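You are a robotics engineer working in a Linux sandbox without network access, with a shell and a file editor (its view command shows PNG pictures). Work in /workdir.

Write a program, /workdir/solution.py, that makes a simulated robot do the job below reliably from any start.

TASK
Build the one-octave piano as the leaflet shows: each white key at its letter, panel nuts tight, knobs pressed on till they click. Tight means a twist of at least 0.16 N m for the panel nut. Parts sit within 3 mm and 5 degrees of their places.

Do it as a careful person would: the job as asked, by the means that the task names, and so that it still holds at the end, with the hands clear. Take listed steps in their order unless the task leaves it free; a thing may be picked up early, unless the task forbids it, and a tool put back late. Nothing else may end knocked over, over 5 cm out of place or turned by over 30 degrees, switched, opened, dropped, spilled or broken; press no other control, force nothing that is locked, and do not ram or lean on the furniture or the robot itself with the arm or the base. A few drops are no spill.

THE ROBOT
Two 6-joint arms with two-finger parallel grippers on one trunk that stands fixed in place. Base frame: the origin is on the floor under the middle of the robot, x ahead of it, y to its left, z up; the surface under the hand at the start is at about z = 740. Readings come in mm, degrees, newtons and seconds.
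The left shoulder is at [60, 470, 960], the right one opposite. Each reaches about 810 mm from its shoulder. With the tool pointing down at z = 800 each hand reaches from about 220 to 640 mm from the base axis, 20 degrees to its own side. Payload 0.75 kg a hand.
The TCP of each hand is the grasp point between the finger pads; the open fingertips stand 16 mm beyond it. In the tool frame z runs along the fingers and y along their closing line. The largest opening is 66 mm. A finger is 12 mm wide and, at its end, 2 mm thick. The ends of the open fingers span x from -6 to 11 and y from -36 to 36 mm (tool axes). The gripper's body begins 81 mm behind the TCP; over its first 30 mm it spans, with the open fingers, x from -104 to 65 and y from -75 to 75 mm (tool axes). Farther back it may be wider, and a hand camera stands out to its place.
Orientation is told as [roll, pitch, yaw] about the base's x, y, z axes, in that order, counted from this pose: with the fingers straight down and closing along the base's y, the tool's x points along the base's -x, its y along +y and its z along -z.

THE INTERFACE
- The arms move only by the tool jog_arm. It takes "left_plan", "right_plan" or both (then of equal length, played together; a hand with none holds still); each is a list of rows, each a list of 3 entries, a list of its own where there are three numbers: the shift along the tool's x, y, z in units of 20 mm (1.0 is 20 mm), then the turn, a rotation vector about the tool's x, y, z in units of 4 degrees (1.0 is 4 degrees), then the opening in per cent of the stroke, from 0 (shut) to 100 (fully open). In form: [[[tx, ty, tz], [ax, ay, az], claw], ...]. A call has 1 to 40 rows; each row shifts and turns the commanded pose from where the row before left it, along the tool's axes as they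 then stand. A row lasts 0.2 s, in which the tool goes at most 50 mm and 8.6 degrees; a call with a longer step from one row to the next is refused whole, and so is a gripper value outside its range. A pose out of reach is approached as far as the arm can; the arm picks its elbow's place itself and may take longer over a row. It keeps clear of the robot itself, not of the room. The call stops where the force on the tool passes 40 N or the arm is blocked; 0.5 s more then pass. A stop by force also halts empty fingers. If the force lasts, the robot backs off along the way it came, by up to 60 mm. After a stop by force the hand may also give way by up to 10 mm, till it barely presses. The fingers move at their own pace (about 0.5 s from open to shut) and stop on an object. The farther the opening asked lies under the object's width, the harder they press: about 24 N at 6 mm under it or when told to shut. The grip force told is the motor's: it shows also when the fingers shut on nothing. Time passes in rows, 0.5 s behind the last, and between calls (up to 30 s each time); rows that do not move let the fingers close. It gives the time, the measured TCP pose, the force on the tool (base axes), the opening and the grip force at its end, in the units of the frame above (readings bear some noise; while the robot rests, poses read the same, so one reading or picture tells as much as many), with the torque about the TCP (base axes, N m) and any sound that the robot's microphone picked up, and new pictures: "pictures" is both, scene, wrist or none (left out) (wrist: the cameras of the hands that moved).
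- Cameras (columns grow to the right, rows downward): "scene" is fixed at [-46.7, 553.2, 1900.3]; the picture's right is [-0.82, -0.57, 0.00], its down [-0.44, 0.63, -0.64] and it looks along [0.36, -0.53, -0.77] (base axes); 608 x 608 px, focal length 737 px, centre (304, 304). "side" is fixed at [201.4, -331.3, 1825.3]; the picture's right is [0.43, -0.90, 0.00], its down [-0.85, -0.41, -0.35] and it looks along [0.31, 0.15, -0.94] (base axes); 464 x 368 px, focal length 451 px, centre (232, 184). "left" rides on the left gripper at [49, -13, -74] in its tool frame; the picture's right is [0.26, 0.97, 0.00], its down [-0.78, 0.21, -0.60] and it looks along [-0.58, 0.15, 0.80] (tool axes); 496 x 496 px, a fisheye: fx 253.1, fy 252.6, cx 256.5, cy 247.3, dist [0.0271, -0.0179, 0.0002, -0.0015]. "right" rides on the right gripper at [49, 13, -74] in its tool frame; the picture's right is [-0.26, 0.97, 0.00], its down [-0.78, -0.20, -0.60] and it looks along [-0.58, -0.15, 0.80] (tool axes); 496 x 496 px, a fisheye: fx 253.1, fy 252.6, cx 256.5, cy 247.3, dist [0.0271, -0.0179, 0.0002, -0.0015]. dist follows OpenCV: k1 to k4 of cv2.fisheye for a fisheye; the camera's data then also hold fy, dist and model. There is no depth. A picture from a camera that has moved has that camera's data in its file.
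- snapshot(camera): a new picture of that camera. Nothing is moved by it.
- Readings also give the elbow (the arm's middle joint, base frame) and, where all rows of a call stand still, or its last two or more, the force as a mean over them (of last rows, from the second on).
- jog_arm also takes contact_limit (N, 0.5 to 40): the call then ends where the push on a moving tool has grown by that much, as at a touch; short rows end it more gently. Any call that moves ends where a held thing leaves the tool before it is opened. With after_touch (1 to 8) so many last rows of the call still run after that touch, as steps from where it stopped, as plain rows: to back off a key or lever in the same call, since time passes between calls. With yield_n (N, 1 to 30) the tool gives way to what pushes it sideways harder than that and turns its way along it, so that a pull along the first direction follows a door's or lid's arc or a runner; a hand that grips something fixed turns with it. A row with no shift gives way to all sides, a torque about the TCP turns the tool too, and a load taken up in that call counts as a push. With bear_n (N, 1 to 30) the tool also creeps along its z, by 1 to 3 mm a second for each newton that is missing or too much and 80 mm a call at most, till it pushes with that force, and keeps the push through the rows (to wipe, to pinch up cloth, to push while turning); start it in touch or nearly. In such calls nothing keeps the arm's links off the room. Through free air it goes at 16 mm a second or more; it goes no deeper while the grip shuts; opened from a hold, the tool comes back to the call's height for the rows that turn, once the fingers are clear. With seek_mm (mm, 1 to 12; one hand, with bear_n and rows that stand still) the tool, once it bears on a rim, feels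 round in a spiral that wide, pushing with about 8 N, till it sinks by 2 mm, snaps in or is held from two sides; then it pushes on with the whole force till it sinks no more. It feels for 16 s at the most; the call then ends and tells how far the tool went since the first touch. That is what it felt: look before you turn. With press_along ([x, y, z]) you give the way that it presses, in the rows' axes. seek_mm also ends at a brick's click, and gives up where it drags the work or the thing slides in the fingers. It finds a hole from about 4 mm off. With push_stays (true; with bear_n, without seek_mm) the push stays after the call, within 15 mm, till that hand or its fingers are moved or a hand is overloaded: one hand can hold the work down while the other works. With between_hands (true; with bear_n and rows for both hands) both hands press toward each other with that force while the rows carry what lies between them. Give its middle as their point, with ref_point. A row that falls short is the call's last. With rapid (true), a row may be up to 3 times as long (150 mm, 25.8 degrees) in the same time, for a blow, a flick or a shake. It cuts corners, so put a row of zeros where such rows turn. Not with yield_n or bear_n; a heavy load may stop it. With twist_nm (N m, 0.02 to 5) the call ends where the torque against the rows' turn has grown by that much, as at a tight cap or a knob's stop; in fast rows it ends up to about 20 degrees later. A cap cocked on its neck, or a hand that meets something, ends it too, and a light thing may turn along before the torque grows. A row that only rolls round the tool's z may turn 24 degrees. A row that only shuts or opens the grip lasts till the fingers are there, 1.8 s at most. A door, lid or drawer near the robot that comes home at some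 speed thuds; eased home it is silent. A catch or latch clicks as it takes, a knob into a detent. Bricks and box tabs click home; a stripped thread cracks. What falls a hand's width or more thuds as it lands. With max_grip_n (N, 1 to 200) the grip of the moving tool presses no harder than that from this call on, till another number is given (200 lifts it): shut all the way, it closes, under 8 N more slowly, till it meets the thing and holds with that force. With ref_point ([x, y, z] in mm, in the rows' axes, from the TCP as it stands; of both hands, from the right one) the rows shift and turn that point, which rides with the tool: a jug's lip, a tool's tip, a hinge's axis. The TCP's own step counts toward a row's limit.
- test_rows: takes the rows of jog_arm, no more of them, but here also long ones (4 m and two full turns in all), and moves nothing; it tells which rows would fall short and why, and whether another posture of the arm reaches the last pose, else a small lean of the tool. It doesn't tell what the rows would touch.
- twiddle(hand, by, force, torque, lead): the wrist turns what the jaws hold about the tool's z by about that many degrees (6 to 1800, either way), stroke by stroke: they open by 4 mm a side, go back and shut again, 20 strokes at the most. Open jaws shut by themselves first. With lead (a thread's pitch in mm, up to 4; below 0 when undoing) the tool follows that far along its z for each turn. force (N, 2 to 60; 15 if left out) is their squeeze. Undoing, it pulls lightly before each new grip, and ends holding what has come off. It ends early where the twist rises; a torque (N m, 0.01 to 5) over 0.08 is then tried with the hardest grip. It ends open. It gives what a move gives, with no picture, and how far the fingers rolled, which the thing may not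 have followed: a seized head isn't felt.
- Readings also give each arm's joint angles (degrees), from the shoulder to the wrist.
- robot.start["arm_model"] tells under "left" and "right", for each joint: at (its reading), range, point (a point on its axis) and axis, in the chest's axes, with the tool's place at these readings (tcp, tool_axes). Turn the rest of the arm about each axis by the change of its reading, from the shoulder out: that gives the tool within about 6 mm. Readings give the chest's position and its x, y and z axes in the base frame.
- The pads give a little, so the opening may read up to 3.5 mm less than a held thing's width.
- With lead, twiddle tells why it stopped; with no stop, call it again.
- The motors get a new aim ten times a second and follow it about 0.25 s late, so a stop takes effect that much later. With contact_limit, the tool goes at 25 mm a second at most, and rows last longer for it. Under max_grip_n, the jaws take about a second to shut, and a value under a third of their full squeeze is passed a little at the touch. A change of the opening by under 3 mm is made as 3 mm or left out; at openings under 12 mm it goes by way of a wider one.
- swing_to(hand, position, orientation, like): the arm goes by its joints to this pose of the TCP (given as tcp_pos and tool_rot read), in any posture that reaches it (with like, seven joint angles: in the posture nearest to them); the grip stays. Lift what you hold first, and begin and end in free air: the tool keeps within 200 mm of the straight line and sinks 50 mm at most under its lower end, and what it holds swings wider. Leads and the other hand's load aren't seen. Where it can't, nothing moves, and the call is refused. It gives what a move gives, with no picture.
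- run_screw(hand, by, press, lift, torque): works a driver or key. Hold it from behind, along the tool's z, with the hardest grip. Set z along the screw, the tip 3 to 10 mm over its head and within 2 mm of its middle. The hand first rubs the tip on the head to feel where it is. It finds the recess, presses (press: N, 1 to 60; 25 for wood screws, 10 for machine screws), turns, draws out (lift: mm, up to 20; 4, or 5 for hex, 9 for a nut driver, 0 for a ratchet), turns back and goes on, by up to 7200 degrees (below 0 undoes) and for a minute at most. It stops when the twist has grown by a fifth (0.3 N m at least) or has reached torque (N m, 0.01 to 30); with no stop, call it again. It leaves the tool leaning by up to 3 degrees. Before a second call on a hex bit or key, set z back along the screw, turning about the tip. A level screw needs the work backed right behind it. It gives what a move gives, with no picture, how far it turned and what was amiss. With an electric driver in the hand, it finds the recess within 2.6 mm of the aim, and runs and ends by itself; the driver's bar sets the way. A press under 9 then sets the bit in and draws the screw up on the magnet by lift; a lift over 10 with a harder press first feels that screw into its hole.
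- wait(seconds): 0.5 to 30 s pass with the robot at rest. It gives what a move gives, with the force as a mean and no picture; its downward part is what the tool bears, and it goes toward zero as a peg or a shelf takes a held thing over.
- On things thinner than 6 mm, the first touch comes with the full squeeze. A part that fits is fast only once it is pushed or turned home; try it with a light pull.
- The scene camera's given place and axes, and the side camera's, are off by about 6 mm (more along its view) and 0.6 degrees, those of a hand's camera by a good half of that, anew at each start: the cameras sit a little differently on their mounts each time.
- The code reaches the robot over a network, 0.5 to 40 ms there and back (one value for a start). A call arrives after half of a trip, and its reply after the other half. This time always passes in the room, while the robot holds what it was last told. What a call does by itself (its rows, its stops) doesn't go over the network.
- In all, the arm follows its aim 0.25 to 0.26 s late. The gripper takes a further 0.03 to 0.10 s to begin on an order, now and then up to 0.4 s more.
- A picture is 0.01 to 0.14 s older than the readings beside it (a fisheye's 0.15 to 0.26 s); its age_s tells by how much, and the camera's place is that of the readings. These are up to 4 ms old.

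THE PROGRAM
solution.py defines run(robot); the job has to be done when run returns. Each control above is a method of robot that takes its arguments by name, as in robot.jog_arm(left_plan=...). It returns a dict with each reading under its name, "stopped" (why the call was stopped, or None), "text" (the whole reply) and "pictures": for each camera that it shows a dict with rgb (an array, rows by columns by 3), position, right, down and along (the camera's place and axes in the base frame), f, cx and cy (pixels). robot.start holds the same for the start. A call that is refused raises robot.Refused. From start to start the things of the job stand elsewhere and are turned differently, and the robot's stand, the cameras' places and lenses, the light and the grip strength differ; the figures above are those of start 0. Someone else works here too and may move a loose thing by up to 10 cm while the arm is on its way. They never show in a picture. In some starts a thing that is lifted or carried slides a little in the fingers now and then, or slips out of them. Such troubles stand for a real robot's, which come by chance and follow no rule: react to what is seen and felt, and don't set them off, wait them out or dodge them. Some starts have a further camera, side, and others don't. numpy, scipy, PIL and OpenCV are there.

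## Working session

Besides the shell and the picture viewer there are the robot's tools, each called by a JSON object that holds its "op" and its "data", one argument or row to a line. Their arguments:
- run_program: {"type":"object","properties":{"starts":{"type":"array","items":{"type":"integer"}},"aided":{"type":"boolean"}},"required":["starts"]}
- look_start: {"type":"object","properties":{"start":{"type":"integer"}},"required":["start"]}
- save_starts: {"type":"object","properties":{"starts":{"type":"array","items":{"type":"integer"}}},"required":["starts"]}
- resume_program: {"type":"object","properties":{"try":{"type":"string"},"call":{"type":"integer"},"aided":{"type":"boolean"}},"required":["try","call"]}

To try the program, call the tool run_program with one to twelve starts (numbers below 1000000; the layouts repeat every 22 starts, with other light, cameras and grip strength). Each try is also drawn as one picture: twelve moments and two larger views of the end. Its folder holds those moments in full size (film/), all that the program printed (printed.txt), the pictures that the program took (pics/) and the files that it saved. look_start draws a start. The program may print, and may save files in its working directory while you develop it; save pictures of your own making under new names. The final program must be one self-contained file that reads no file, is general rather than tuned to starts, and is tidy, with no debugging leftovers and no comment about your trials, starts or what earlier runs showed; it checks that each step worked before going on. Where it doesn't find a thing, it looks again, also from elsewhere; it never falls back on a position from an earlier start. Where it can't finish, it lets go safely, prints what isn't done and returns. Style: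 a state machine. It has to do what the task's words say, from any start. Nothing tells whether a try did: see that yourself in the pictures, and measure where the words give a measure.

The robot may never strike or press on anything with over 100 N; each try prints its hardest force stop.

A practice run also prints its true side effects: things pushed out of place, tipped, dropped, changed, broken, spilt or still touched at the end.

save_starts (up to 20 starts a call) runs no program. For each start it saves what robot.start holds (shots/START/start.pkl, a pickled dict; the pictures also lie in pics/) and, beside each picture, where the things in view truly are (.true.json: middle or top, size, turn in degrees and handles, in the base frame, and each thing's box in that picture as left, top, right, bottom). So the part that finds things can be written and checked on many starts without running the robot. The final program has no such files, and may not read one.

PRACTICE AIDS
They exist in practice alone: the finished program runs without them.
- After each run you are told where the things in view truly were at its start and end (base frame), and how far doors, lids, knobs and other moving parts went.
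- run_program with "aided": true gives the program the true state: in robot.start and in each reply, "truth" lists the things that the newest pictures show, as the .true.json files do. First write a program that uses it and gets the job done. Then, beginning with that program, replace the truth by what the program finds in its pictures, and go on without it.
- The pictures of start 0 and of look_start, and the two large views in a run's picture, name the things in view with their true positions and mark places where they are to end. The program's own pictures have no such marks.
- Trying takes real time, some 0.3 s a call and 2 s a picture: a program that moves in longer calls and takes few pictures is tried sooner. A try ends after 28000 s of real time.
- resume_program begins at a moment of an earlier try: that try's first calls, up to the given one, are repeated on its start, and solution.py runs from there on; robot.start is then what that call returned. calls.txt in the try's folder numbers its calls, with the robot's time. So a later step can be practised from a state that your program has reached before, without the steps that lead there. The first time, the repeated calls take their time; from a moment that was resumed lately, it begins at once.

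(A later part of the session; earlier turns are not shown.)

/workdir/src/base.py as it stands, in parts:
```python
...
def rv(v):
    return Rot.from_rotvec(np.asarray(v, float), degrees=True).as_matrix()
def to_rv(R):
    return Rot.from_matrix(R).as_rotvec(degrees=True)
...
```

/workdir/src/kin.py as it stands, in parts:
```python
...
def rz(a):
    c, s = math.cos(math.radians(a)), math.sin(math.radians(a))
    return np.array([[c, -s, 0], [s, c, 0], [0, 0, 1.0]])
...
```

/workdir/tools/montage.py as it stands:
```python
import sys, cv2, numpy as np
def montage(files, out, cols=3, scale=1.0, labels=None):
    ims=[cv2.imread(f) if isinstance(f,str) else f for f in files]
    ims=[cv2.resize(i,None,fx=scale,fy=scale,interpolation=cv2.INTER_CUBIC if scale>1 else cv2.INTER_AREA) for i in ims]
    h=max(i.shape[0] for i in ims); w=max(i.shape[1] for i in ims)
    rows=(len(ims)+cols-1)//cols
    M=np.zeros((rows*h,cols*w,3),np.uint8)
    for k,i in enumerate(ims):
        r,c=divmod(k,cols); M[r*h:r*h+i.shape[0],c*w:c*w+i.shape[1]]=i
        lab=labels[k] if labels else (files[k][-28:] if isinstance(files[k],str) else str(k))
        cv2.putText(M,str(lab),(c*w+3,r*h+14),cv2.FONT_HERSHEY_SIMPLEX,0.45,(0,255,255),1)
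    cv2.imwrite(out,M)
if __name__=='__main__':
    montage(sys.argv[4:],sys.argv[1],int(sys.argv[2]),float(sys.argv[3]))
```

View /workdir/tmp/m1.png

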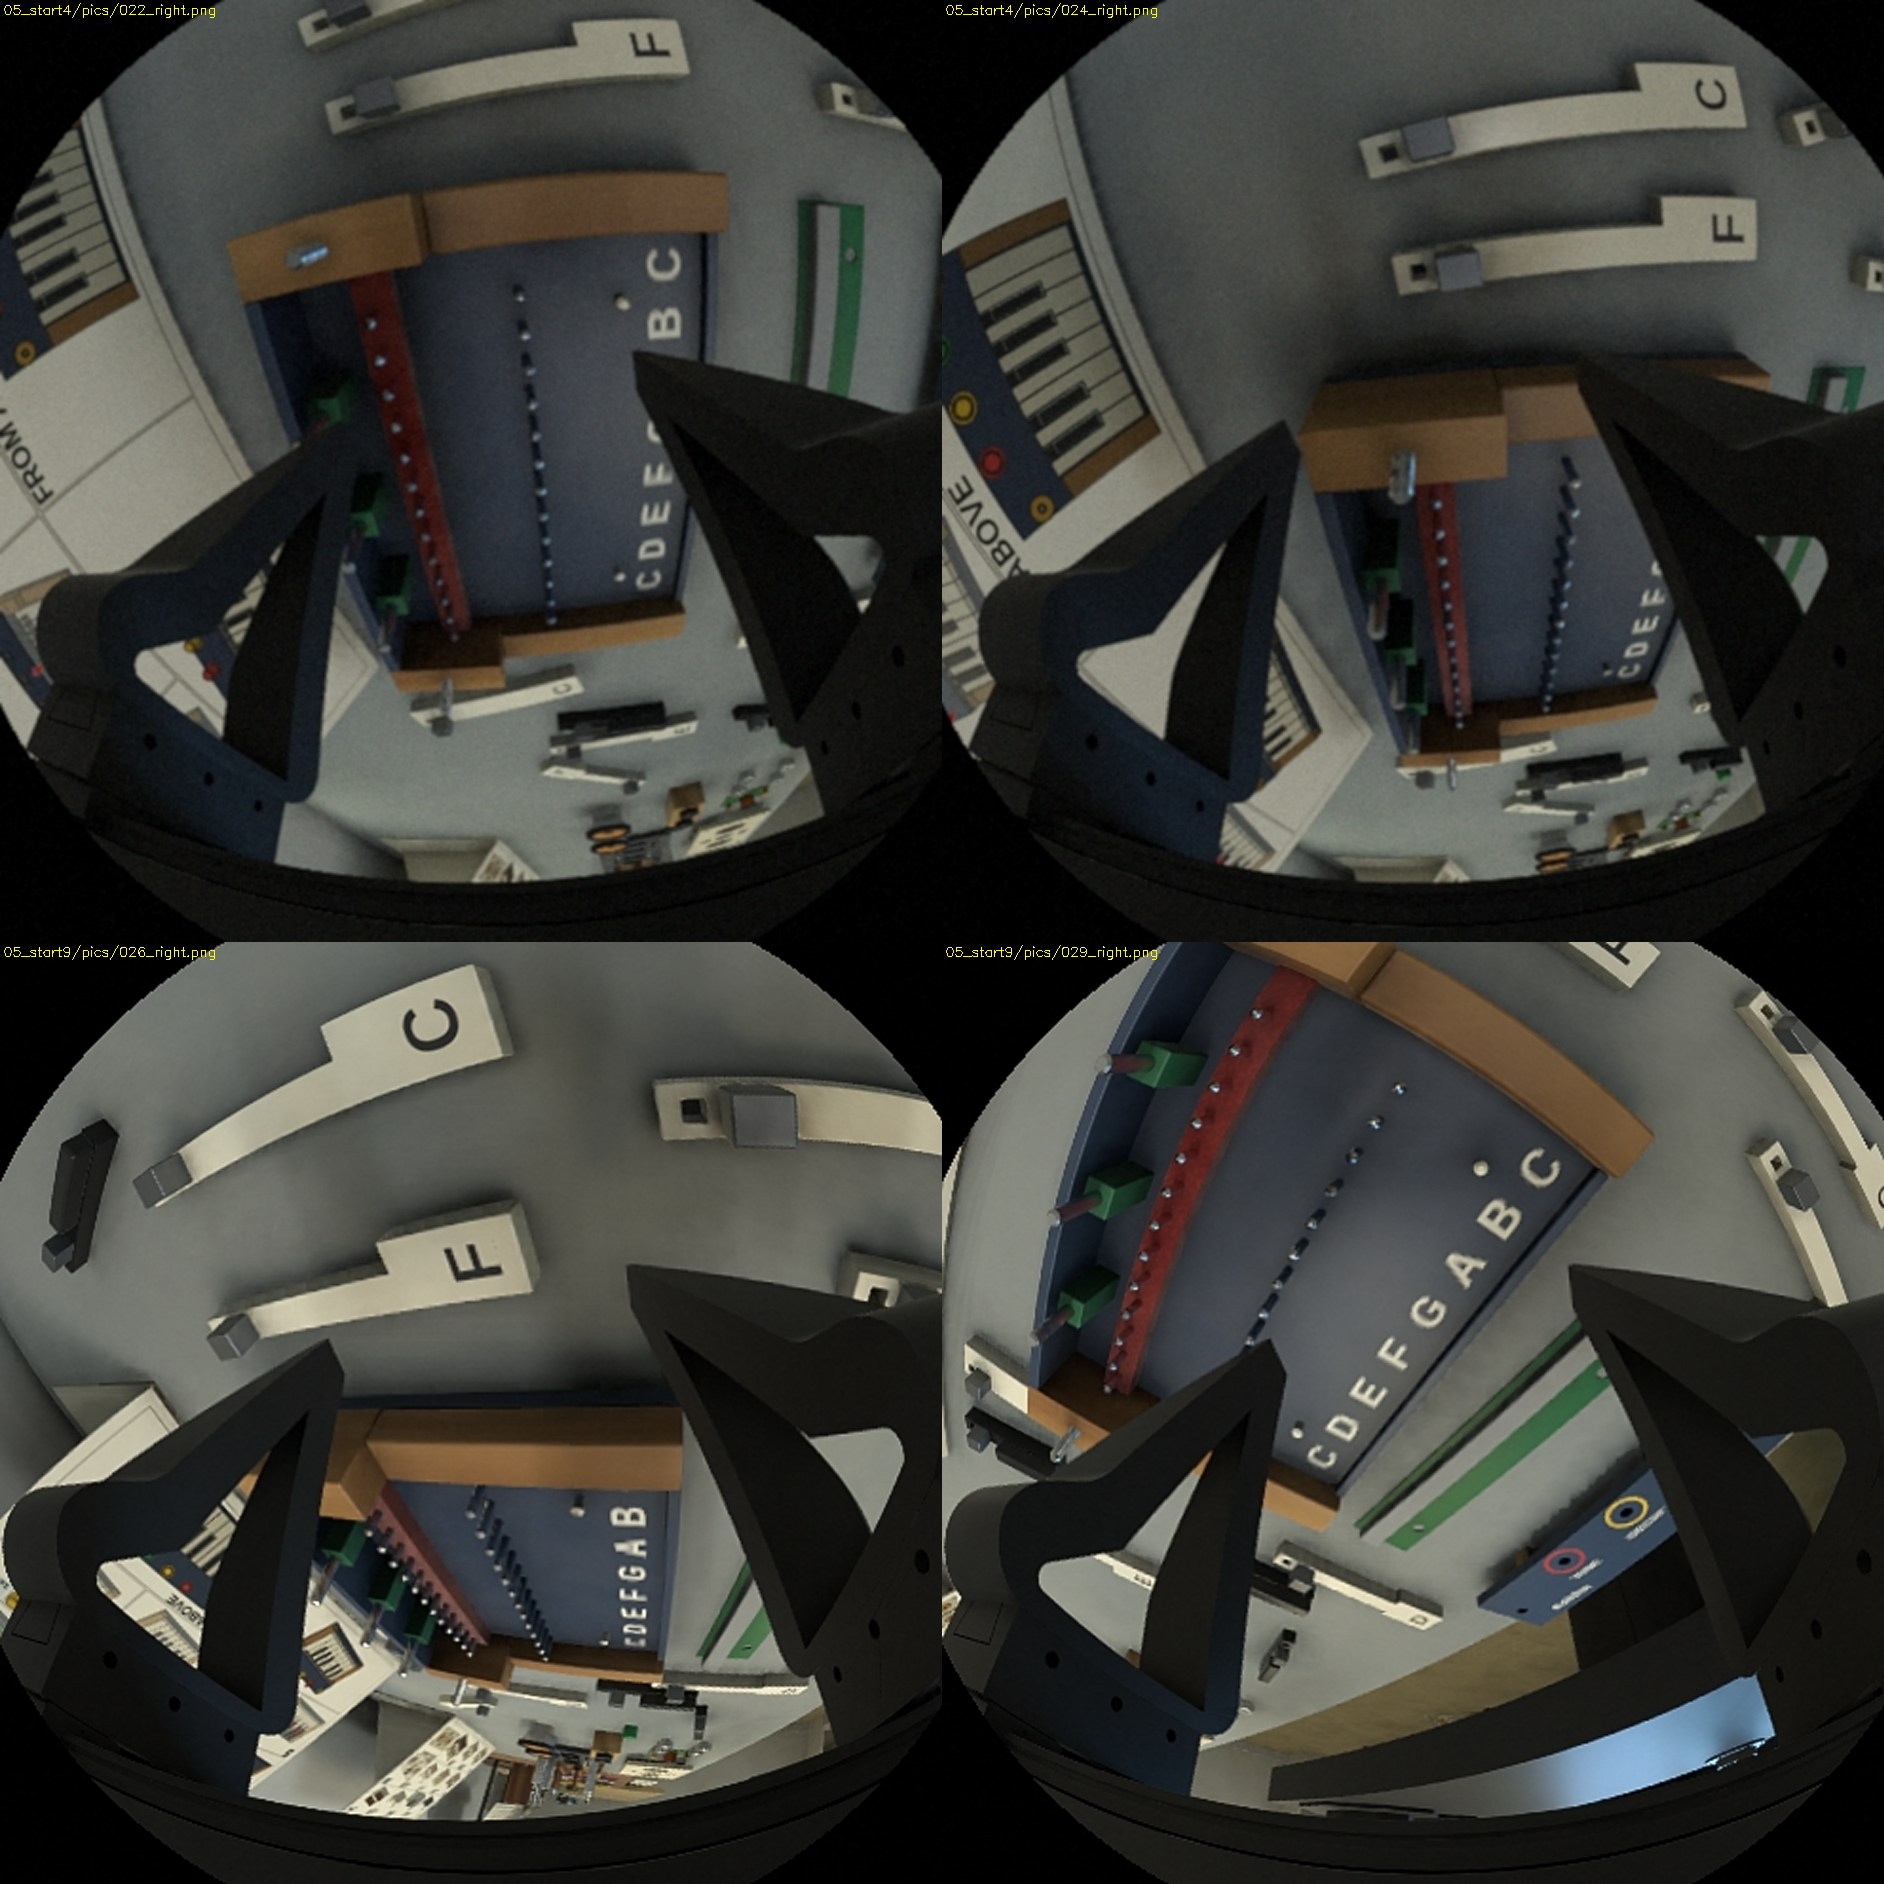

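```bash
cd /workdir; cat > tools/dv.py <<'EOF'
import json, sys, glob
exec(open('/workdir/src/base.py').read()); exec(open('/workdir/src/kin.py').read())
np.set_printoptions(suppress=True,linewidth=200,precision=2)
sys.path.insert(0,'/workdir/tools')
from montage import montage
def loadpic(f):
    d=json.load(open(f[:-4]+'.json'))
    d={k:(np.array(v) if isinstance(v,list) else v) for k,v in d.items()}
    d['rgb']=cv2.imread(f)[:,:,::-1].copy(); d['file']=f
    return d
def H(R,p):
    T=np.eye(4); T[:3,:3]=R; T[:3,3]=p; return T
def campose(d):
    M=np.array([d['right'],d['down'],d['along']]).T
    u,_,vt=np.linalg.svd(M); return H(u@vt,d['position'])
def proj(d,X):
    if 'dist' not in d: return X[...,:2]/X[...,2:]*d['f']+[d['cx'],d['cy']]
    r=np.hypot(X[...,0],X[...,1])+1e-9; t=np.arctan2(r,X[...,2]); k=d['dist']; t2=t*t
    s=t*(1+t2*(k[0]+t2*(k[1]+t2*(k[2]+t2*k[3]))))/r
    return np.stack([d['f']*s*X[...,0]+d['cx'],d['fy']*s*X[...,1]+d['cy']],-1)
def truth(start):
    T={}
    for f in glob.glob(f'/workdir/shots/{start%22}/pics/*.true.json'):
        for t in json.load(open(f))['things']: T[(t['name'],tuple(t['centre']))]=t
    return list(T.values())
def tpose(t): return H(rz(t['yaw']),[t['centre'][0],t['centre'][1],740])
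EOF
cat > tools/ba0.py <<'EOF'
exec(open('/workdir/tools/dv.py').read())
from scipy.optimize import least_squares
A={}
A['003_start0/pics/007']=((0,0),dict(L0=(648,163),L1=(603,169),L2=(553,177),L3=(503,187),L4=(452,200),L5=(401,214),L6=(353,231),L7=(307,248),P0=(634,203),P1=(343,276),G0=(680,273),G12=(354,355),G6=(516,305),S2=(453,501),S1=(548,474),S0=(643,448),RFO=(219,245),LFO=(724,124),RRO=(345,523),RRI=(376,519)))
A['003_start0/pics/009']=((942,0),dict(L0=(1558,57),L1=(1498,65),L2=(1433,76),L3=(1366,92),L4=(1297,112),L5=(1228,138),L6=(1166,168),L7=(1110,200),P0=(1541,107),P1=(1158,229),G0=(1603,197),G12=(1182,334),S2=(1327,503),S1=(1451,464),S0=(1568,425),T0=(1693,357),RFO=(1000,217),LFO=(1652,10),LMO=(1690,267),LMI=(1647,268)))
A['003_start0/pics/014']=((942,942),dict(L0=(1747,1184),L1=(1688,1192),L2=(1621,1200),L3=(1546,1213),L4=(1466,1229),L5=(1384,1250),L6=(1307,1273),L7=(1238,1298),P0=(1727,1246),P1=(1291,1345),G12=(1311,1460),G11=(1349,1450),B12=(1361,1561),B11=(1395,1555),S2=(1449,1647),S1=(1580,1620),T1=(1294,1648),RFO=(1099,1300),LFO=(1847,1135)))
A['003_start0/pics/011']=((0,942),dict(L2=(472,962),L3=(394,978),L4=(311,1001),L5=(234,1032),L6=(166,1071),L7=(105,1115),P0=(593,993),P1=(155,1141),G0=(662,1096),G12=(186,1258),B0=(671,1226),B12=(260,1373),S2=(358,1447),S1=(495,1395),S0=(627,1347),T0=(762,1273),LMO=(757,1174),LMI=(706,1175)))
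A['005_start4/pics/022']=((0,0),dict(L7=(664,263),L6=(664,322),L3=(660,476),L2=(656,514),L1=(652,548),L0=(649,579),P1=(624,302),P0=(620,577),G12=(519,296),G11=(526,336),G0=(551,621),B12=(371,324),B11=(380,361),B0=(455,637),T1=(292,261),RFO=(726,173),RFI=(728,231),RRO=(227,243),RRI=(245,303),RMO=(411,196),RMI=(417,264)))
A['005_start4/pics/024']=((942,0),dict(L2=(1651,608),L1=(1639,638),L0=(1628,667),P0=(1606,669),RRI=(1316,491),RMI=(1507,474),RMO=(1504,414),RRO=(1299,434),B0=(1459,724),G0=(1547,710),T1=(1401,492),T0=(1452,787),S2=(1377,632),RFO=(1769,376)))
A['005_start9/pics/029']=((942,942),dict(L7=(1540,1168),L6=(1502,1217),L5=(1464,1268),L4=(1427,1314),L3=(1394,1356),L2=(1366,1395),L1=(1343,1428),L0=(1322,1456),P1=(1481,1168),P0=(1297,1435),G12=(1400,1088),G11=(1376,1124),B12=(1257,1014),B11=(1235,1051),B0=(1108,1389),S2=(1103,1062),S1=(1053,1217),S0=(1035,1339),RFO=(1653,1136),RFI=(1619,1177)))
P0=dict(lp=24,yl=-64,zb=8,xp=75,yp=-48,zp=16,g0=-89,gp=14,yg=0,zg=25,yb=45,zbb=35,s0=-50,sp=50,ys=68,zs=66,xt=108,yt=53,zt=60,yf=-82,zf=32,xi=97,ym=24,zr=45,yr=82)
def pt(n,p):
    k=n[0]
    if n[1:].isdigit():
        i=int(n[1:])
        return {'L':[(i-3.5)*p['lp'],p['yl'],p['zb']],'P':[(2*i-1)*p['xp'],p['yp'],p['zp']],'G':[p['g0']+i*p['gp'],p['yg'],p['zg']],'B':[p['g0']+i*p['gp'],p['yb'],p['zbb']],'S':[p['s0']+i*p['sp'],p['ys'],p['zs']],'T':[(2*i-1)*p['xt'],p['yt'],p['zt']]}[k]
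    x=(1 if k=='R' else -1)*(118 if n[2]=='O' else p['xi'])
    return [x]+{'F':[p['yf'],p['zf']],'M':[p['ym'],p['zr']],'R':[p['yr'],p['zr']]}[n[1]]
free=[k for k in P0 if k not in('zs','yf')]
pics=[loadpic('/workdir/runs/'+k+'_right.png') for k in A]
T0=[np.linalg.inv(campose(d))@tpose([t for t in truth(int(k.split('/')[0][9:])) if t['name']=='piano case'][0]) for k,d in zip(A,pics)]
def res(x):
    p=dict(P0); p.update(zip(free,x)); r=[]
    for j,(k,(o,pts)) in enumerate(A.items()):
        v=x[len(free)+6*j:][:6]; T=H(rv(v[:3]),v[3:])@T0[j]
        X=np.array([pt(n,p) for n in pts])@T[:3,:3].T+T[:3,3]
        r.append((proj(pics[j],X)-((np.array(list(pts.values()))-o+.5)/1.9-.5)).ravel())
    return np.concatenate(r)
s=least_squares(res,np.r_[[P0[k] for k in free],np.zeros(6*len(A))],loss='soft_l1')
print({k:round(v,1) for k,v in zip(free,s.x.tolist())}, np.sqrt(np.mean(s.fun**2)))
print(s.x[len(free):].reshape(-1,6))
for d in pics: print(d['f'],d['fy'],d['cx'],d['cy'],d['dist'].tolist())
EOF
python3 tools/ba0.py
```

```text
{'lp': 23.9, 'yl': -63.0, 'zb': 15.2, 'xp': 70.7, 'yp': -44.8, 'zp': 21.1, 'g0': -87.9, 'gp': 13.8, 'yg': -7.2, 'zg': 30.1, 'yb': 44.4, 'zbb': 34.7, 's0': -50.0, 'sp': 50.5, 'ys': 68.1, 'xt': 108.2, 'yt': 52.4, 'zt': 67.4, 'zf': 31.1, 'xi': 97.5, 'ym': 21.7, 'zr': 47.6, 'yr': 80.9} 0.9506242546676892
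[[ -4.01   0.71  -0.23   5.14 -10.31  17.06]
 [ -4.56   2.03  -0.36  -0.19 -15.96  14.81]
 [ -3.43   0.26  -1.32   2.39 -11.08   7.11]
 [ -4.97   1.83  -0.7    0.29  -4.3   16.39]
 [ -3.18  -1.46   1.78   3.94  -1.3    9.47]
 [ -3.31  -4.15   2.56   4.83 -12.05   5.31]
 [  0.51  -3.24   3.23   1.83  -3.64   4.82]]
253.1 252.6 256.5 247.3 [0.0271, -0.0179, 0.0002, -0.0015]
253.1 252.6 256.5 247.3 [0.0271, -0.0179, 0.0002, -0.0015]
253.1 252.6 256.5 247.3 [0.0271, -0.0179, 0.0002, -0.0015]
253.1 252.6 256.5 247.3 [0.0271, -0.0179, 0.0002, -0.0015]
253.1 252.6 256.5 247.3 [0.0271, -0.0179, 0.0002, -0.0015]
253.1 252.6 256.5 247.3 [0.0271, -0.0179, 0.0002, -0.0015]
253.1 252.6 256.5 247.3 [0.0271, -0.0179, 0.0002, -0.0015]
```

```bash
cd /workdir; cat > src/vis.py <<'EOF'
PAINT = dict(table=(120, 124, 124), ivory=(205, 202, 188), ink=(45, 45, 48), black=(24, 24, 25), lead=(85, 90, 102),
             wood=(150, 102, 58), navy=(52, 62, 88), felt=(110, 38, 38), pot=(30, 85, 55), steel=(45, 52, 68), glint=(150, 155, 165),
             shaft=(95, 95, 105), white=(195, 195, 190), pcb=(45, 120, 68), rubber=(140, 140, 140), hole=(22, 24, 28), socket=(60, 58, 48),
             brass=(150, 118, 35), red=(170, 45, 42), yellow=(190, 155, 35), green=(40, 135, 72), finger=(24, 24, 24))
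SIDE_SHADE = 0.58


def frame(R=None, p=(0, 0, 0)):
    T = np.eye(4)
    if R is not None:
        T[:3, :3] = R
    T[:3, 3] = p
    return T


def inv(T):
    return frame(T[:3, :3].T, -T[:3, :3].T @ T[:3, 3])


def apply(T, X):
    return np.asarray(X) @ T[:3, :3].T + T[:3, 3]


def twist(v):
    """Pose from a shift (mm) and a rotation vector (degrees)."""
    return frame(rv(v[3:]), v[:3])


def untwist(T):
    return np.r_[T[:3, 3], to_rv(T[:3, :3])]


class Shape:
    """A solid of boxes and upright posts, with painted strokes on its top faces."""

    def __init__(self, boxes=(), posts=(), strokes=(), pitch=2.5):
        self.boxes = np.array([b[:6] for b in boxes], np.float32).reshape(-1, 3, 2)
        self.posts = np.array([p[:5] for p in posts], np.float32).reshape(-1, 5)
        self.strokes = [(np.array(s[0], np.float32), s[1], s[2]) for s in strokes]
        self.paint = np.array([PAINT[s[-1]] for s in (*boxes, *posts, *strokes)], float)
        corners = [self.boxes[:, :, 0], self.boxes[:, :, 1]]
        for sign, z in ((-1, 3), (1, 4)):
            corners.append(np.c_[self.posts[:, :2] + sign * self.posts[:, 2:3], self.posts[:, z]])
        self.lo, self.hi = np.vstack(corners).min(0), np.vstack(corners).max(0)
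        self.edges = self.sample_edges(pitch)

    def sample_edges(self, pitch):
        """Rows of point, tangent, the normals of the two faces, post radius (outlines only), solid number."""
        out, axes = [], np.eye(3)

        def add(P, t, n1, n2, radius, solid):
            out.append(np.hstack([P] + [np.broadcast_to(v, (len(P), len(np.atleast_1d(v).T))) for v in (t, n1, n2, radius, solid)]))

        def spread(length):
            n = max(1, int(round(length / pitch)))
            return ((np.arange(n) + 0.5) / n)[:, None]

        for i, box in enumerate(self.boxes):
            flat = box[2, 1] - box[2, 0] < 0.2
            for a, b, c in ((0, 1, 2), (1, 0, 2), (2, 0, 1)):
                for sb, sc in ((0, 0), (0, 1), (1, 0), (1, 1)):
                    if not (flat and (a == 2 or sc == 0)):
                        start = axes[a] * box[a, 0] + axes[b] * box[b, sb] + axes[c] * box[c, sc]
                        span = box[a, 1] - box[a, 0]
                        add(start + spread(span) * span * axes[a], axes[a], axes[b] * (2 * sb - 1), axes[c] * (2 * sc - 1), 0, i)
        for i, (x, y, r, z0, z1) in enumerate(self.posts, len(self.boxes)):
            a = 2 * np.pi * spread(max(8 * pitch, 4 * np.pi * r))
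            out_dir, round_dir = np.c_[np.cos(a), np.sin(a), 0 * a], np.c_[-np.sin(a), np.cos(a), 0 * a]
            add([x, y, z1] + r * out_dir, round_dir, out_dir, axes[2], 0, i)
            if z1 - z0 > 0.2:
                add([x, y, z0] + r * out_dir, round_dir, out_dir, out_dir, 0, i)
                for side in (-r, r):
                    add([x, y, z0] + spread(2 * (z1 - z0)) * (z1 - z0) * axes[2], axes[2], 0 * axes[2], 0 * axes[2], side, i)
        for i, (lines, width, z) in enumerate(self.strokes, len(self.boxes) + len(self.posts)):
            for x0, y0, x1, y1 in lines:
                d = np.array([x1 - x0, y1 - y0, 0])
                add([x0, y0, z] + spread(1.5 * np.linalg.norm(d)) * d, d / np.linalg.norm(d), axes[2], axes[2], 0, i)
        return np.vstack(out)

    def outline(self, eye):
        """Edge points and tangents that may show from this eye point, and their row numbers."""
        E = self.edges
        P, view = E[:, :3].copy(), eye - E[:, :3]
        rim = E[:, 12] != 0
        level = np.maximum(np.hypot(view[rim, 0], view[rim, 1]), 1e-6)[:, None]
        lean = np.clip(np.abs(E[rim, 12:13]) / level, 0, 1)
        toward = view[rim, :2] / level
        P[rim, :2] += E[rim, 12:13] * np.sqrt(1 - lean ** 2) * toward[:, ::-1] * (-1, 1) + np.abs(E[rim, 12:13]) * lean * toward
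        keep = np.flatnonzero(rim | ((view * E[:, 6:9]).sum(1) > 0) | ((view * E[:, 9:12]).sum(1) > 0))
        return P[keep], E[keep, 3:6], keep

    def cast(self, eye, rays):
        """Distance to the first hit of each ray and the face that it hits (6 numbers a solid, top last)."""
        n, eye = len(rays), eye.astype(np.float32)
        far, face = np.full(n, np.inf, np.float32), np.zeros(n, int)
        D = np.where(np.abs(rays) < 1e-7, 1e-7, rays).astype(np.float32).T.copy()
        step = 1 / D

        def slab(lo, hi, step):
            a, b = (lo - eye)[:, None] * step, (hi - eye)[:, None] * step
            near = np.minimum(a, b)
            enter = near.max(0)
            return near, enter, (enter < np.maximum(a, b).min(0)) & (enter > 0)

        a, b = (self.lo - eye)[:, None] * step, (self.hi - eye)[:, None] * step
        sel = np.flatnonzero(np.maximum(np.minimum(a, b).max(0), 0) < np.maximum(a, b).min(0))
        if not len(sel):
            return far, face
        D, step = D[:, sel], step[:, sel]
        t, f = far[sel], face[sel]
        for i, box in enumerate(self.boxes):
            near, enter, hit = slab(box[:, 0], box[:, 1], step)
            k = np.flatnonzero(hit & (enter < t))
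            axis = near[:, k].argmax(0)
            t[k], f[k] = enter[k], 6 * i + 2 * axis + (D[axis, k] < 0)
        level = D[0] ** 2 + D[1] ** 2
        for i, (x, y, r, z0, z1) in enumerate(self.posts, len(self.boxes)):
            ex, ey = x - eye[0], y - eye[1]
            room = r * r * level - (ex * D[1] - ey * D[0]) ** 2
            k = np.flatnonzero(room > 0)
            mid, half = (ex * D[0, k] + ey * D[1, k]) / level[k], np.sqrt(room[k]) / level[k]
            a, b = (z0 - eye[2]) * step[2, k], (z1 - eye[2]) * step[2, k]
            cap = np.minimum(a, b)
            enter = np.maximum(mid - half, cap)
            hit = (enter < np.minimum(mid + half, np.maximum(a, b))) & (enter > 0) & (enter < t[k])
            t[k[hit]], f[k[hit]] = enter[hit], 6 * i + 5 * (cap >= mid - half)[hit]
        if self.strokes:
            X = eye[:, None] + D * np.minimum(t, 1e4)
            for i, (lines, width, z) in enumerate(self.strokes, len(self.boxes) + len(self.posts)):
                lo, hi = lines.reshape(-1, 2).min(0) - width, lines.reshape(-1, 2).max(0) + width
                k = np.flatnonzero((np.abs(X[2] - z) < 0.05) & (X[0] > lo[0]) & (X[0] < hi[0]) & (X[1] > lo[1]) & (X[1] < hi[1]))
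                f[k[stroke_distance(X[:2, k].T, lines) < width / 2]] = 6 * i + 5
        far[sel], face[sel] = t, f
        return far, face


def stroke_distance(X, lines):
    d, rel = lines[:, 2:] - lines[:, :2], X[:, None] - lines[:, :2]
    u = np.clip((rel * d).sum(2) / (d * d).sum(1), 0, 1)
    return np.linalg.norm(rel - u[..., None] * d, axis=2).min(1, initial=1e9)


class View:
    """One picture with its lens."""

    def __init__(self, data):
        self.rgb = np.asarray(data['rgb'], np.float32)
        self.focal = np.array([data['f'], data.get('fy', data['f'])])
        self.centre = np.array([data['cx'], data['cy']])
        self.dist = data.get('dist')
        self.size = np.array(self.rgb.shape[1::-1])
        u, _, vt = np.linalg.svd(np.array([data['right'], data['down'], data['along']]).T)
        self.told = frame(u @ vt, data['position'])
        self.free = np.zeros(self.rgb.shape[:2], np.uint8)
        self.free[2:-2, 2:-2] = 1
        if self.dist is not None:
            y, x = np.indices(self.free.shape)
            self.free[np.hypot(x - self.centre[0], y - self.centre[1]) > LENS_RADIUS] = 0
            self.angles = np.linspace(0, 1.5, 600)
        self.blurred = {}

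    def bend(self, t):
        k, s = self.dist, t * t
        return t * (1 + s * (k[0] + s * (k[1] + s * (k[2] + s * k[3]))))

    def project(self, X):
        if self.dist is None:
            return X[..., :2] / np.maximum(X[..., 2:], 1e-3) * self.focal + self.centre
        r = np.hypot(X[..., :1], X[..., 1:2]) + 1e-9
        return X[..., :2] * (self.bend(np.minimum(np.arctan2(r, X[..., 2:]), 1.5)) / r) * self.focal + self.centre

    def rays(self, uv):
        m = (uv - self.centre) / self.focal
        r = np.hypot(m[..., :1], m[..., 1:]) + 1e-9
        t = np.arctan(r) if self.dist is None else np.interp(r, self.bend(self.angles), self.angles)
        return np.concatenate([m / r * np.sin(t), np.cos(t)], -1)

    def sees(self, uv):
        x, y = (np.clip(uv[..., i] + 0.5, 0, self.size[i] - 1).astype(int) for i in (0, 1))
        return self.free[y, x] > 0

    def colours(self, uv, blur=0.0):
        if blur not in self.blurred:
            self.blurred[blur] = cv2.GaussianBlur(self.rgb, (0, 0), blur) if blur else self.rgb
        return cv2.remap(self.blurred[blur], uv.astype(np.float32), None, cv2.INTER_CUBIC, borderMode=cv2.BORDER_REPLICATE)


LENS_RADIUS = 272


def render(scene, rays):
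    """Cast rays (camera axes) into a list of (shape, pose in the camera); give distance, thing and face."""
    far, thing, face = np.full(len(rays), np.inf), np.full(len(rays), -1), np.zeros(len(rays), int)
    for i, (shape, T) in enumerate(scene):
        middle, radius = apply(T, (shape.lo + shape.hi) / 2), np.linalg.norm(shape.hi - shape.lo) / 2
        k = np.flatnonzero(rays @ middle > math.sqrt(middle @ middle - radius ** 2) if middle @ middle > radius ** 2 else far > 0)
        if len(k):
            t, f = shape.cast(inv(T)[:3, 3], rays[k] @ T[:3, :3])
            nearer = t < far[k]
            k = k[nearer]
            far[k], thing[k], face[k] = t[nearer], i, f[nearer]
    return far, thing, face


def palette(scene):
    """Expected colour of every face of the scene (the table's comes first) and each thing's first row."""
    shade = np.array([SIDE_SHADE] * 4 + [0.3, 1.0])[None, :, None]
    parts = [np.array([PAINT['table']], float)] + [(shape.paint[:, None] * shade).reshape(-1, 3) for shape, _ in scene]
    return np.vstack(parts), np.r_[np.cumsum([len(p) for p in parts])[:-1], 0]


class Probes:
    """Short lines across the edges that a scene should show, each matched along itself with the picture."""
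    HALF = 8

    def __init__(self, view, scene, which, scale=1.0, reach=3.0, spacing=4.0, learn=False):
        rows = []
        for i in which:
            shape, T = scene[i]
            P, tangent, index = shape.outline(inv(T)[:3, 3])
            X = apply(T, P)
            uv = view.project(X)
            along = view.project(X + 0.1 * tangent @ T[:3, :3].T) - uv
            length = np.linalg.norm(along, axis=1)
            k = np.flatnonzero(view.sees(uv) & (X[:, 2] > 5) & (length > 3e-2 * view.focal[0] / np.linalg.norm(X, axis=1)))
            normal = along[k, ::-1] * (-1, 1) / length[k, None]
            heading = np.arctan2(normal[:, 1], normal[:, 0]) % np.pi // (np.pi / 4)
            rows.append(np.c_[uv[k], normal, P[k], np.linalg.norm(X[k], axis=1), np.full(len(k), i), index[k], heading])
        A = np.vstack(rows)
        sides = A[:, None, :2] + np.array([-0.3, 0.3])[:, None] * A[:, None, 2:4]
        far, thing, face = (v.reshape(-1, 2) for v in render(scene, view.rays(sides).reshape(-1, 3)))
        slack = 0.6 + 0.012 * A[:, 7]
        A = A[(far.min(1) > A[:, 7] - slack) & (far.min(1) < A[:, 7] + slack) & (thing == A[:, 8:9]).any(1)]
        A = A[np.unique(np.c_[A[:, :2] // spacing, A[:, 8], A[:, 10]], axis=0, return_index=True)[1]]
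        step, wide = scale / 2, int(round(2 * reach / scale))
        line = A[:, None, :2] + np.arange(-self.HALF, self.HALF + 1)[:, None] * step * A[:, None, 2:4]
        keep = view.sees(line[:, 2:-2:3]).all(1)
        A, line = A[keep], line[keep]
        self.uv, self.normal, self.points, self.thing, self.index = A[:, :2], A[:, 2:4], A[:, 4:7], A[:, 8].astype(int), A[:, 9].astype(int)
        self.shifts = np.arange(-wide, wide + 1) * step
        self.score, self.strength = np.zeros((len(A), len(self.shifts))), np.zeros(len(A))
        if not len(A):
            return
        between = (line[:, 1:] + line[:, :-1]) / 2
        _, thing, face = render(scene, view.rays(between).reshape(-1, 3))
        colours, first = palette(scene)
        ids = (first[thing] + face).reshape(len(A), -1)
        offsets = (np.arange(-self.HALF - wide, self.HALF + wide) + 0.5) * step
        long_line = self.uv[:, None] + offsets[:, None] * self.normal[:, None]
        aside = self.normal[:, None, ::-1] * (-1, 1) * scale
        seen = sum(view.colours(long_line + k * aside, 0.0 if scale <= 1 else scale * 0.6) for k in (-1, 0, 1)) / 3
        here = seen[:, wide:seen.shape[1] - wide]
        colours = colours * (here.mean((0, 1)) / colours[ids].mean((0, 1)) if learn else np.ones(3))
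        if learn:
            pure = np.zeros(ids.shape, bool)
            pure[:, 3:-3] = (ids[:, 3:-3] == ids[:, :-6]) & (ids[:, 3:-3] == ids[:, 6:])
            count = np.bincount(ids[pure], minlength=len(colours))[:, None]
            total = np.stack([np.bincount(ids[pure], here[pure][:, c], len(colours)) for c in range(3)], 1)
            colours = (total + 4 * colours) / (count + 4)
        model = gaussian_filter1d(colours[ids], 1.7, axis=1, mode='nearest')
        window = np.exp(-0.5 * (np.arange(1 - self.HALF, self.HALF) / 3.6) ** 2)[:, None]
        expected = np.diff(model, axis=1) / (model.mean((1, 2)) + 8)[:, None, None]
        level = uniform_filter1d(seen.mean(2), 2 * self.HALF, axis=1)[:, self.HALF:self.HALF + 2 * wide + 1] + 8
        slopes = sliding_window_view(np.diff(gaussian_filter1d(seen, 0.8, axis=1), axis=1), 2 * self.HALF - 1, axis=1)
        power = (expected ** 2 * window).sum((1, 2))
        match = np.einsum('nsck,nkc->ns', slopes, expected * window) / level
        found = np.einsum('nsck,nsck,k->ns', slopes, slopes, window[:, 0]) / level ** 2
        self.score = match / np.sqrt((power[:, None] + 1e-3) * (found + 0.25 * power[:, None] + 1e-3)) * 1.12
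        self.score *= view.sees(long_line[:, self.HALF:self.HALF + 2 * wide + 1])
        self.match = match
        self.strength = power / (power + 0.012)

    def nearest(self, at, spread):
        """The best match of each probe near the given shifts: its shift and its quality."""
        n, s = np.arange(len(at)), self.score
        peak = np.zeros(s.shape, bool)
        peak[:, 1:-1] = (s[:, 1:-1] >= s[:, :-2]) & (s[:, 1:-1] > s[:, 2:])
        quality = np.clip((s - 0.35) / 0.45, 0, 1.2) * peak
        k = np.clip((quality * np.exp(-0.5 * ((self.shifts - at[:, None]) / spread) ** 2)).argmax(1), 1, len(self.shifts) - 2)
        a, b, c = s[n, k - 1], s[n, k], s[n, k + 1]
        fine = np.clip(0.5 * (c - a) / np.maximum(2 * b - a - c, 1e-6), -0.5, 0.5)
        return self.shifts[k] + fine * (self.shifts[1] - self.shifts[0]), np.minimum(quality[n, k], 1)
EOF
sed -i '1a from scipy.ndimage import gaussian_filter1d, uniform_filter1d\nfrom numpy.lib.stride_tricks import sliding_window_view' src/base.py
cat >> tools/dv.py <<'EOF'
exec(open('/workdir/src/vis.py').read())
def draw(view, scene, S=2, probes=None, at=None, box=None, gamma=0.7):
    im=cv2.resize((255*(view.rgb[:,:,::-1]/255)**gamma).astype(np.uint8),None,fx=S,fy=S,interpolation=cv2.INTER_CUBIC)
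    pr=probes or Probes(view,scene,range(len(scene)),spacing=2.5)
    sh,q=pr.nearest(np.zeros(len(pr.uv)),2.0) if len(pr.uv) else ([],[])
    for uv,s,w,st,n in zip(pr.uv,sh,q,pr.strength,pr.normal):
        if st<0.08: continue
        c=(0,255,0) if (w>0.3 and abs(s)<0.5) else (0,255,255) if (w>.3 and abs(s)<1.2) else (0,0,255) if w>0.3 else (255,0,255)
        p=((uv+.5)*S-.5)
        cv2.circle(im,(int(round(p[0]*8)),int(round(p[1]*8))),5 if S<3 else 8,c,-1,cv2.LINE_AA,3)
    if box is not None: im=im[box[1]*S:box[3]*S,box[0]*S:box[2]*S]
    return im
def rect(view,T,x0,x1,y0,y1,z,res=4):
    xs=np.arange(x0,x1,1/res); ys=np.arange(y1,y0,-1/res)
    X=np.stack(np.broadcast_arrays(xs[None,:],ys[:,None],z),-1)
    uv=view.project(apply(T,X)); return view.colours(uv), view.sees(uv), X
def fit1(view,scene,i,stages=((4,24),(2,10),(1,4),(1,2.5)),sig=(20,20,20,5,5,5)):
    """free fit of one thing (development)"""
    shape,T0=scene[i]; T=T0.copy(); scene=list(scene)
    for k,(scale,reach) in enumerate(stages):
        scene[i]=(shape,T)
        pr=Probes(view,scene,[i],scale,reach,spacing=max(4,2*scale),learn=k==len(stages)-1)
        if len(pr.uv)<10: return T,0,pr
        for spread in np.geomspace(reach*.7,scale*.9,6):
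            f=lambda T:((view.project(apply(T,pr.points))-pr.uv)*pr.normal).sum(1)
            at=f(T); sh,q=pr.nearest(at,spread); r=sh-at
            w=q*pr.strength/(1+(r/(spread*.6))**2)**2/scale**2
            J=np.stack([(f(T@twist(e*.01))-at)/.01 for e in np.eye(6)],1)
            L=np.diag(1/np.array(sig)**2)
            T=T@twist(np.linalg.solve(J.T@(J*w[:,None])+L,J.T@(w*r)-L@untwist(inv(T0)@T)))
    return T,(q*pr.strength*(np.abs(r)<1)).sum()/pr.strength.sum(),pr
EOF
cat > tools/models.py <<'EOF'
CP=dict(zb=14,xo=118,xi=96.5,yf=-82,yr=82,zf=31,ym=22,zr=47.5,lipy=-78,lipz=18,wally=78,wallz=47,ry0=39,ry1=50,rz=22,g0=-88.5,gp=13.9,yg=-7,zg=29,yb=44.5,zbb=34,sp=50,ys=68,zs=66,potw=6,pot0=62,pot1=74,potz=42,xt=108,yt=52.5,zt=66,xp=71,yp=-45,zp=21,zc=14,sr=3,tr=3,pr=2,xb=118,yfb=-82)
def case_shape(p,strokes=()):
    g=lambda *k:[p[a] for a in k]
    B=[(-p['xb'],p['xb'],p['yfb'],p['yr'],0,p['zb'],'navy'),(-p['xi'],p['xi'],p['yfb'],p['lipy'],p['zb'],p['lipz'],'navy'),(-p['xi'],p['xi'],p['wally'],p['yr'],p['zb'],p['wallz'],'navy'),(-p['xi'],p['xi'],p['ry0'],p['ry1'],p['zb'],p['rz'],'felt')]
    for a,b in ((-p['xo'],-p['xi']),(p['xi'],p['xo'])):
        B+=[(a,b,p['yf'],p['ym'],p['zb'],p['zf'],'wood'),(a,b,p['ym'],p['yr'],p['zb'],p['zr'],'wood')]
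    P=[]
    for x in (-p['sp'],0,p['sp']):
        B.append((x-p['potw'],x+p['potw'],p['pot0'],p['pot1'],p['zb'],p['potz'],'pot')); P.append((x,p['ys'],p['sr'],p['potz'],p['zs'],'shaft'))
    for s in (-1,1):
        P+=[(s*p['xt'],p['yt'],p['tr'],p['zr'],p['zt'],'shaft'),(s*p['xp'],p['yp'],p['pr'],p['zb'],p['zp'],'white')]
    return Shape(B,P,strokes)
EOF
cat > tools/t1.py <<'EOF'
exec(open('/workdir/tools/dv.py').read()); exec(open('/workdir/tools/models.py').read())
S=case_shape(CP); ims=[]
for f,v in [('003_start0/pics/007',[-4,.7,-.2,5,-10,17]),('003_start0/pics/014',[-3.4,.3,-1.3,2.4,-11,7]),('005_start4/pics/022',[-3.2,-1.5,1.8,4,-1,9]),('005_start9/pics/029',[.5,-3.2,3.2,2,-3.6,5])]:
    V=View(loadpic('/workdir/runs/'+f+'_right.png'))
    T=H(rv(v[:3]),v[3:])@inv(V.told)@tpose([t for t in truth(int(f.split('/')[0][9:])) if t['name']=='piano case'][0])
    t=time.time(); T2,q,pr=fit1(V,[(S,T)],0,((2,6),(1,4),(1,2.5))); print(time.time()-t,q,len(pr.uv),untwist(inv(T)@T2))
    ims.append(draw(V,[(S,T2)],2)[:760])
montage(ims,'/workdir/tmp/m1.png',2)
EOF
python3 tools/t1.py
```

```text
0.13437914848327637 0.5749044625713176 929 [-0.02 -1.47  1.78 -1.97 -0.26  0.03]
0.16553115844726562 0.42556816979956785 1258 [ 1.04 -0.8   1.18 -0.42  0.74 -0.01]
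0.1291656494140625 0.43985350746533114 963 [ 0.96 -0.72  1.06  0.06  0.17  0.02]
0.14504671096801758 0.4732628455027579 1023 [ 0.95 -0.66  0.97  0.22  0.54 -0.02]
```

View /workdir/tmp/m1.png

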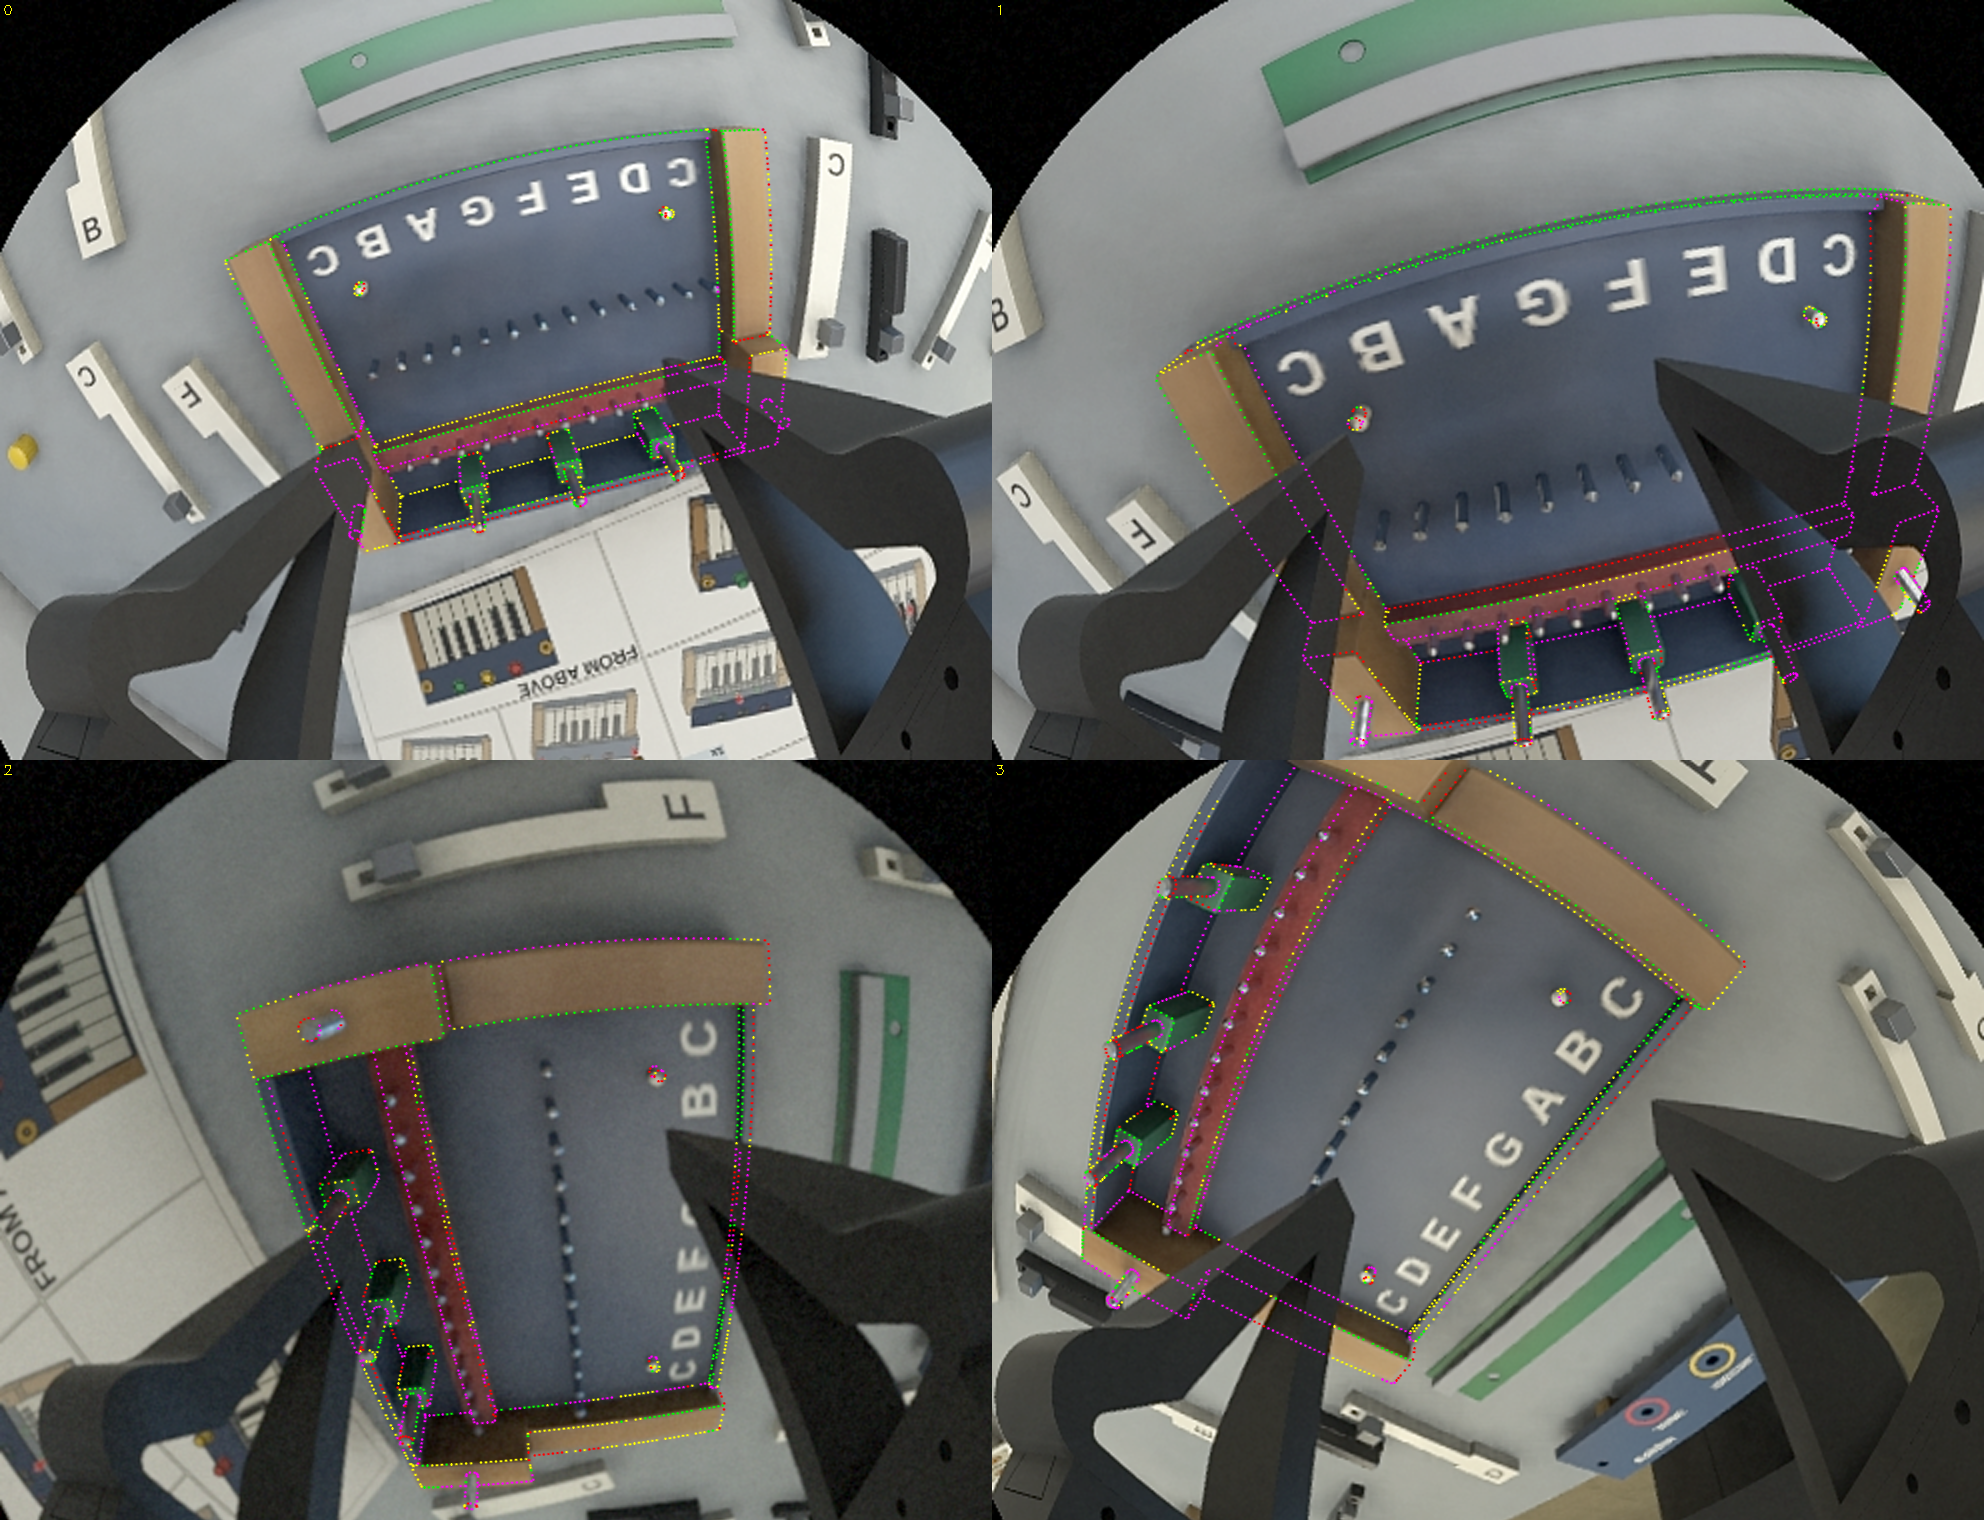

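```bash
cd /workdir; python3 - <<'EOF'
exec(open('/workdir/tools/dv.py').read())
L=pickle.load(open('runs/005_start9/log.pkl','rb'))
print([r['right_finger_gap'] for t,r,c in L if 'right_finger_gap' in r][-26:])
ims=[]
for n in (99,103,105,109):
    i=cv2.imread(f'runs/005_start9/pics/{n:03d}_right.png')[140:]
    ims.append(((i/255.)**0.55*255).astype(np.uint8))
montage(ims,'tmp/m1.png',2,2)
EOF
```

```text
[66.0, 66.0, 66.0, 66.0, 50.1, 33.0, 20.0, 12.0, 0.0, 46.0, 46.0, 46.0, 21.7, 21.7, 21.6, 21.7, 21.8, 21.8, 22.1, 22.4, 22.5, 22.5, 22.5, 22.1, 46.5, 46.5]
```

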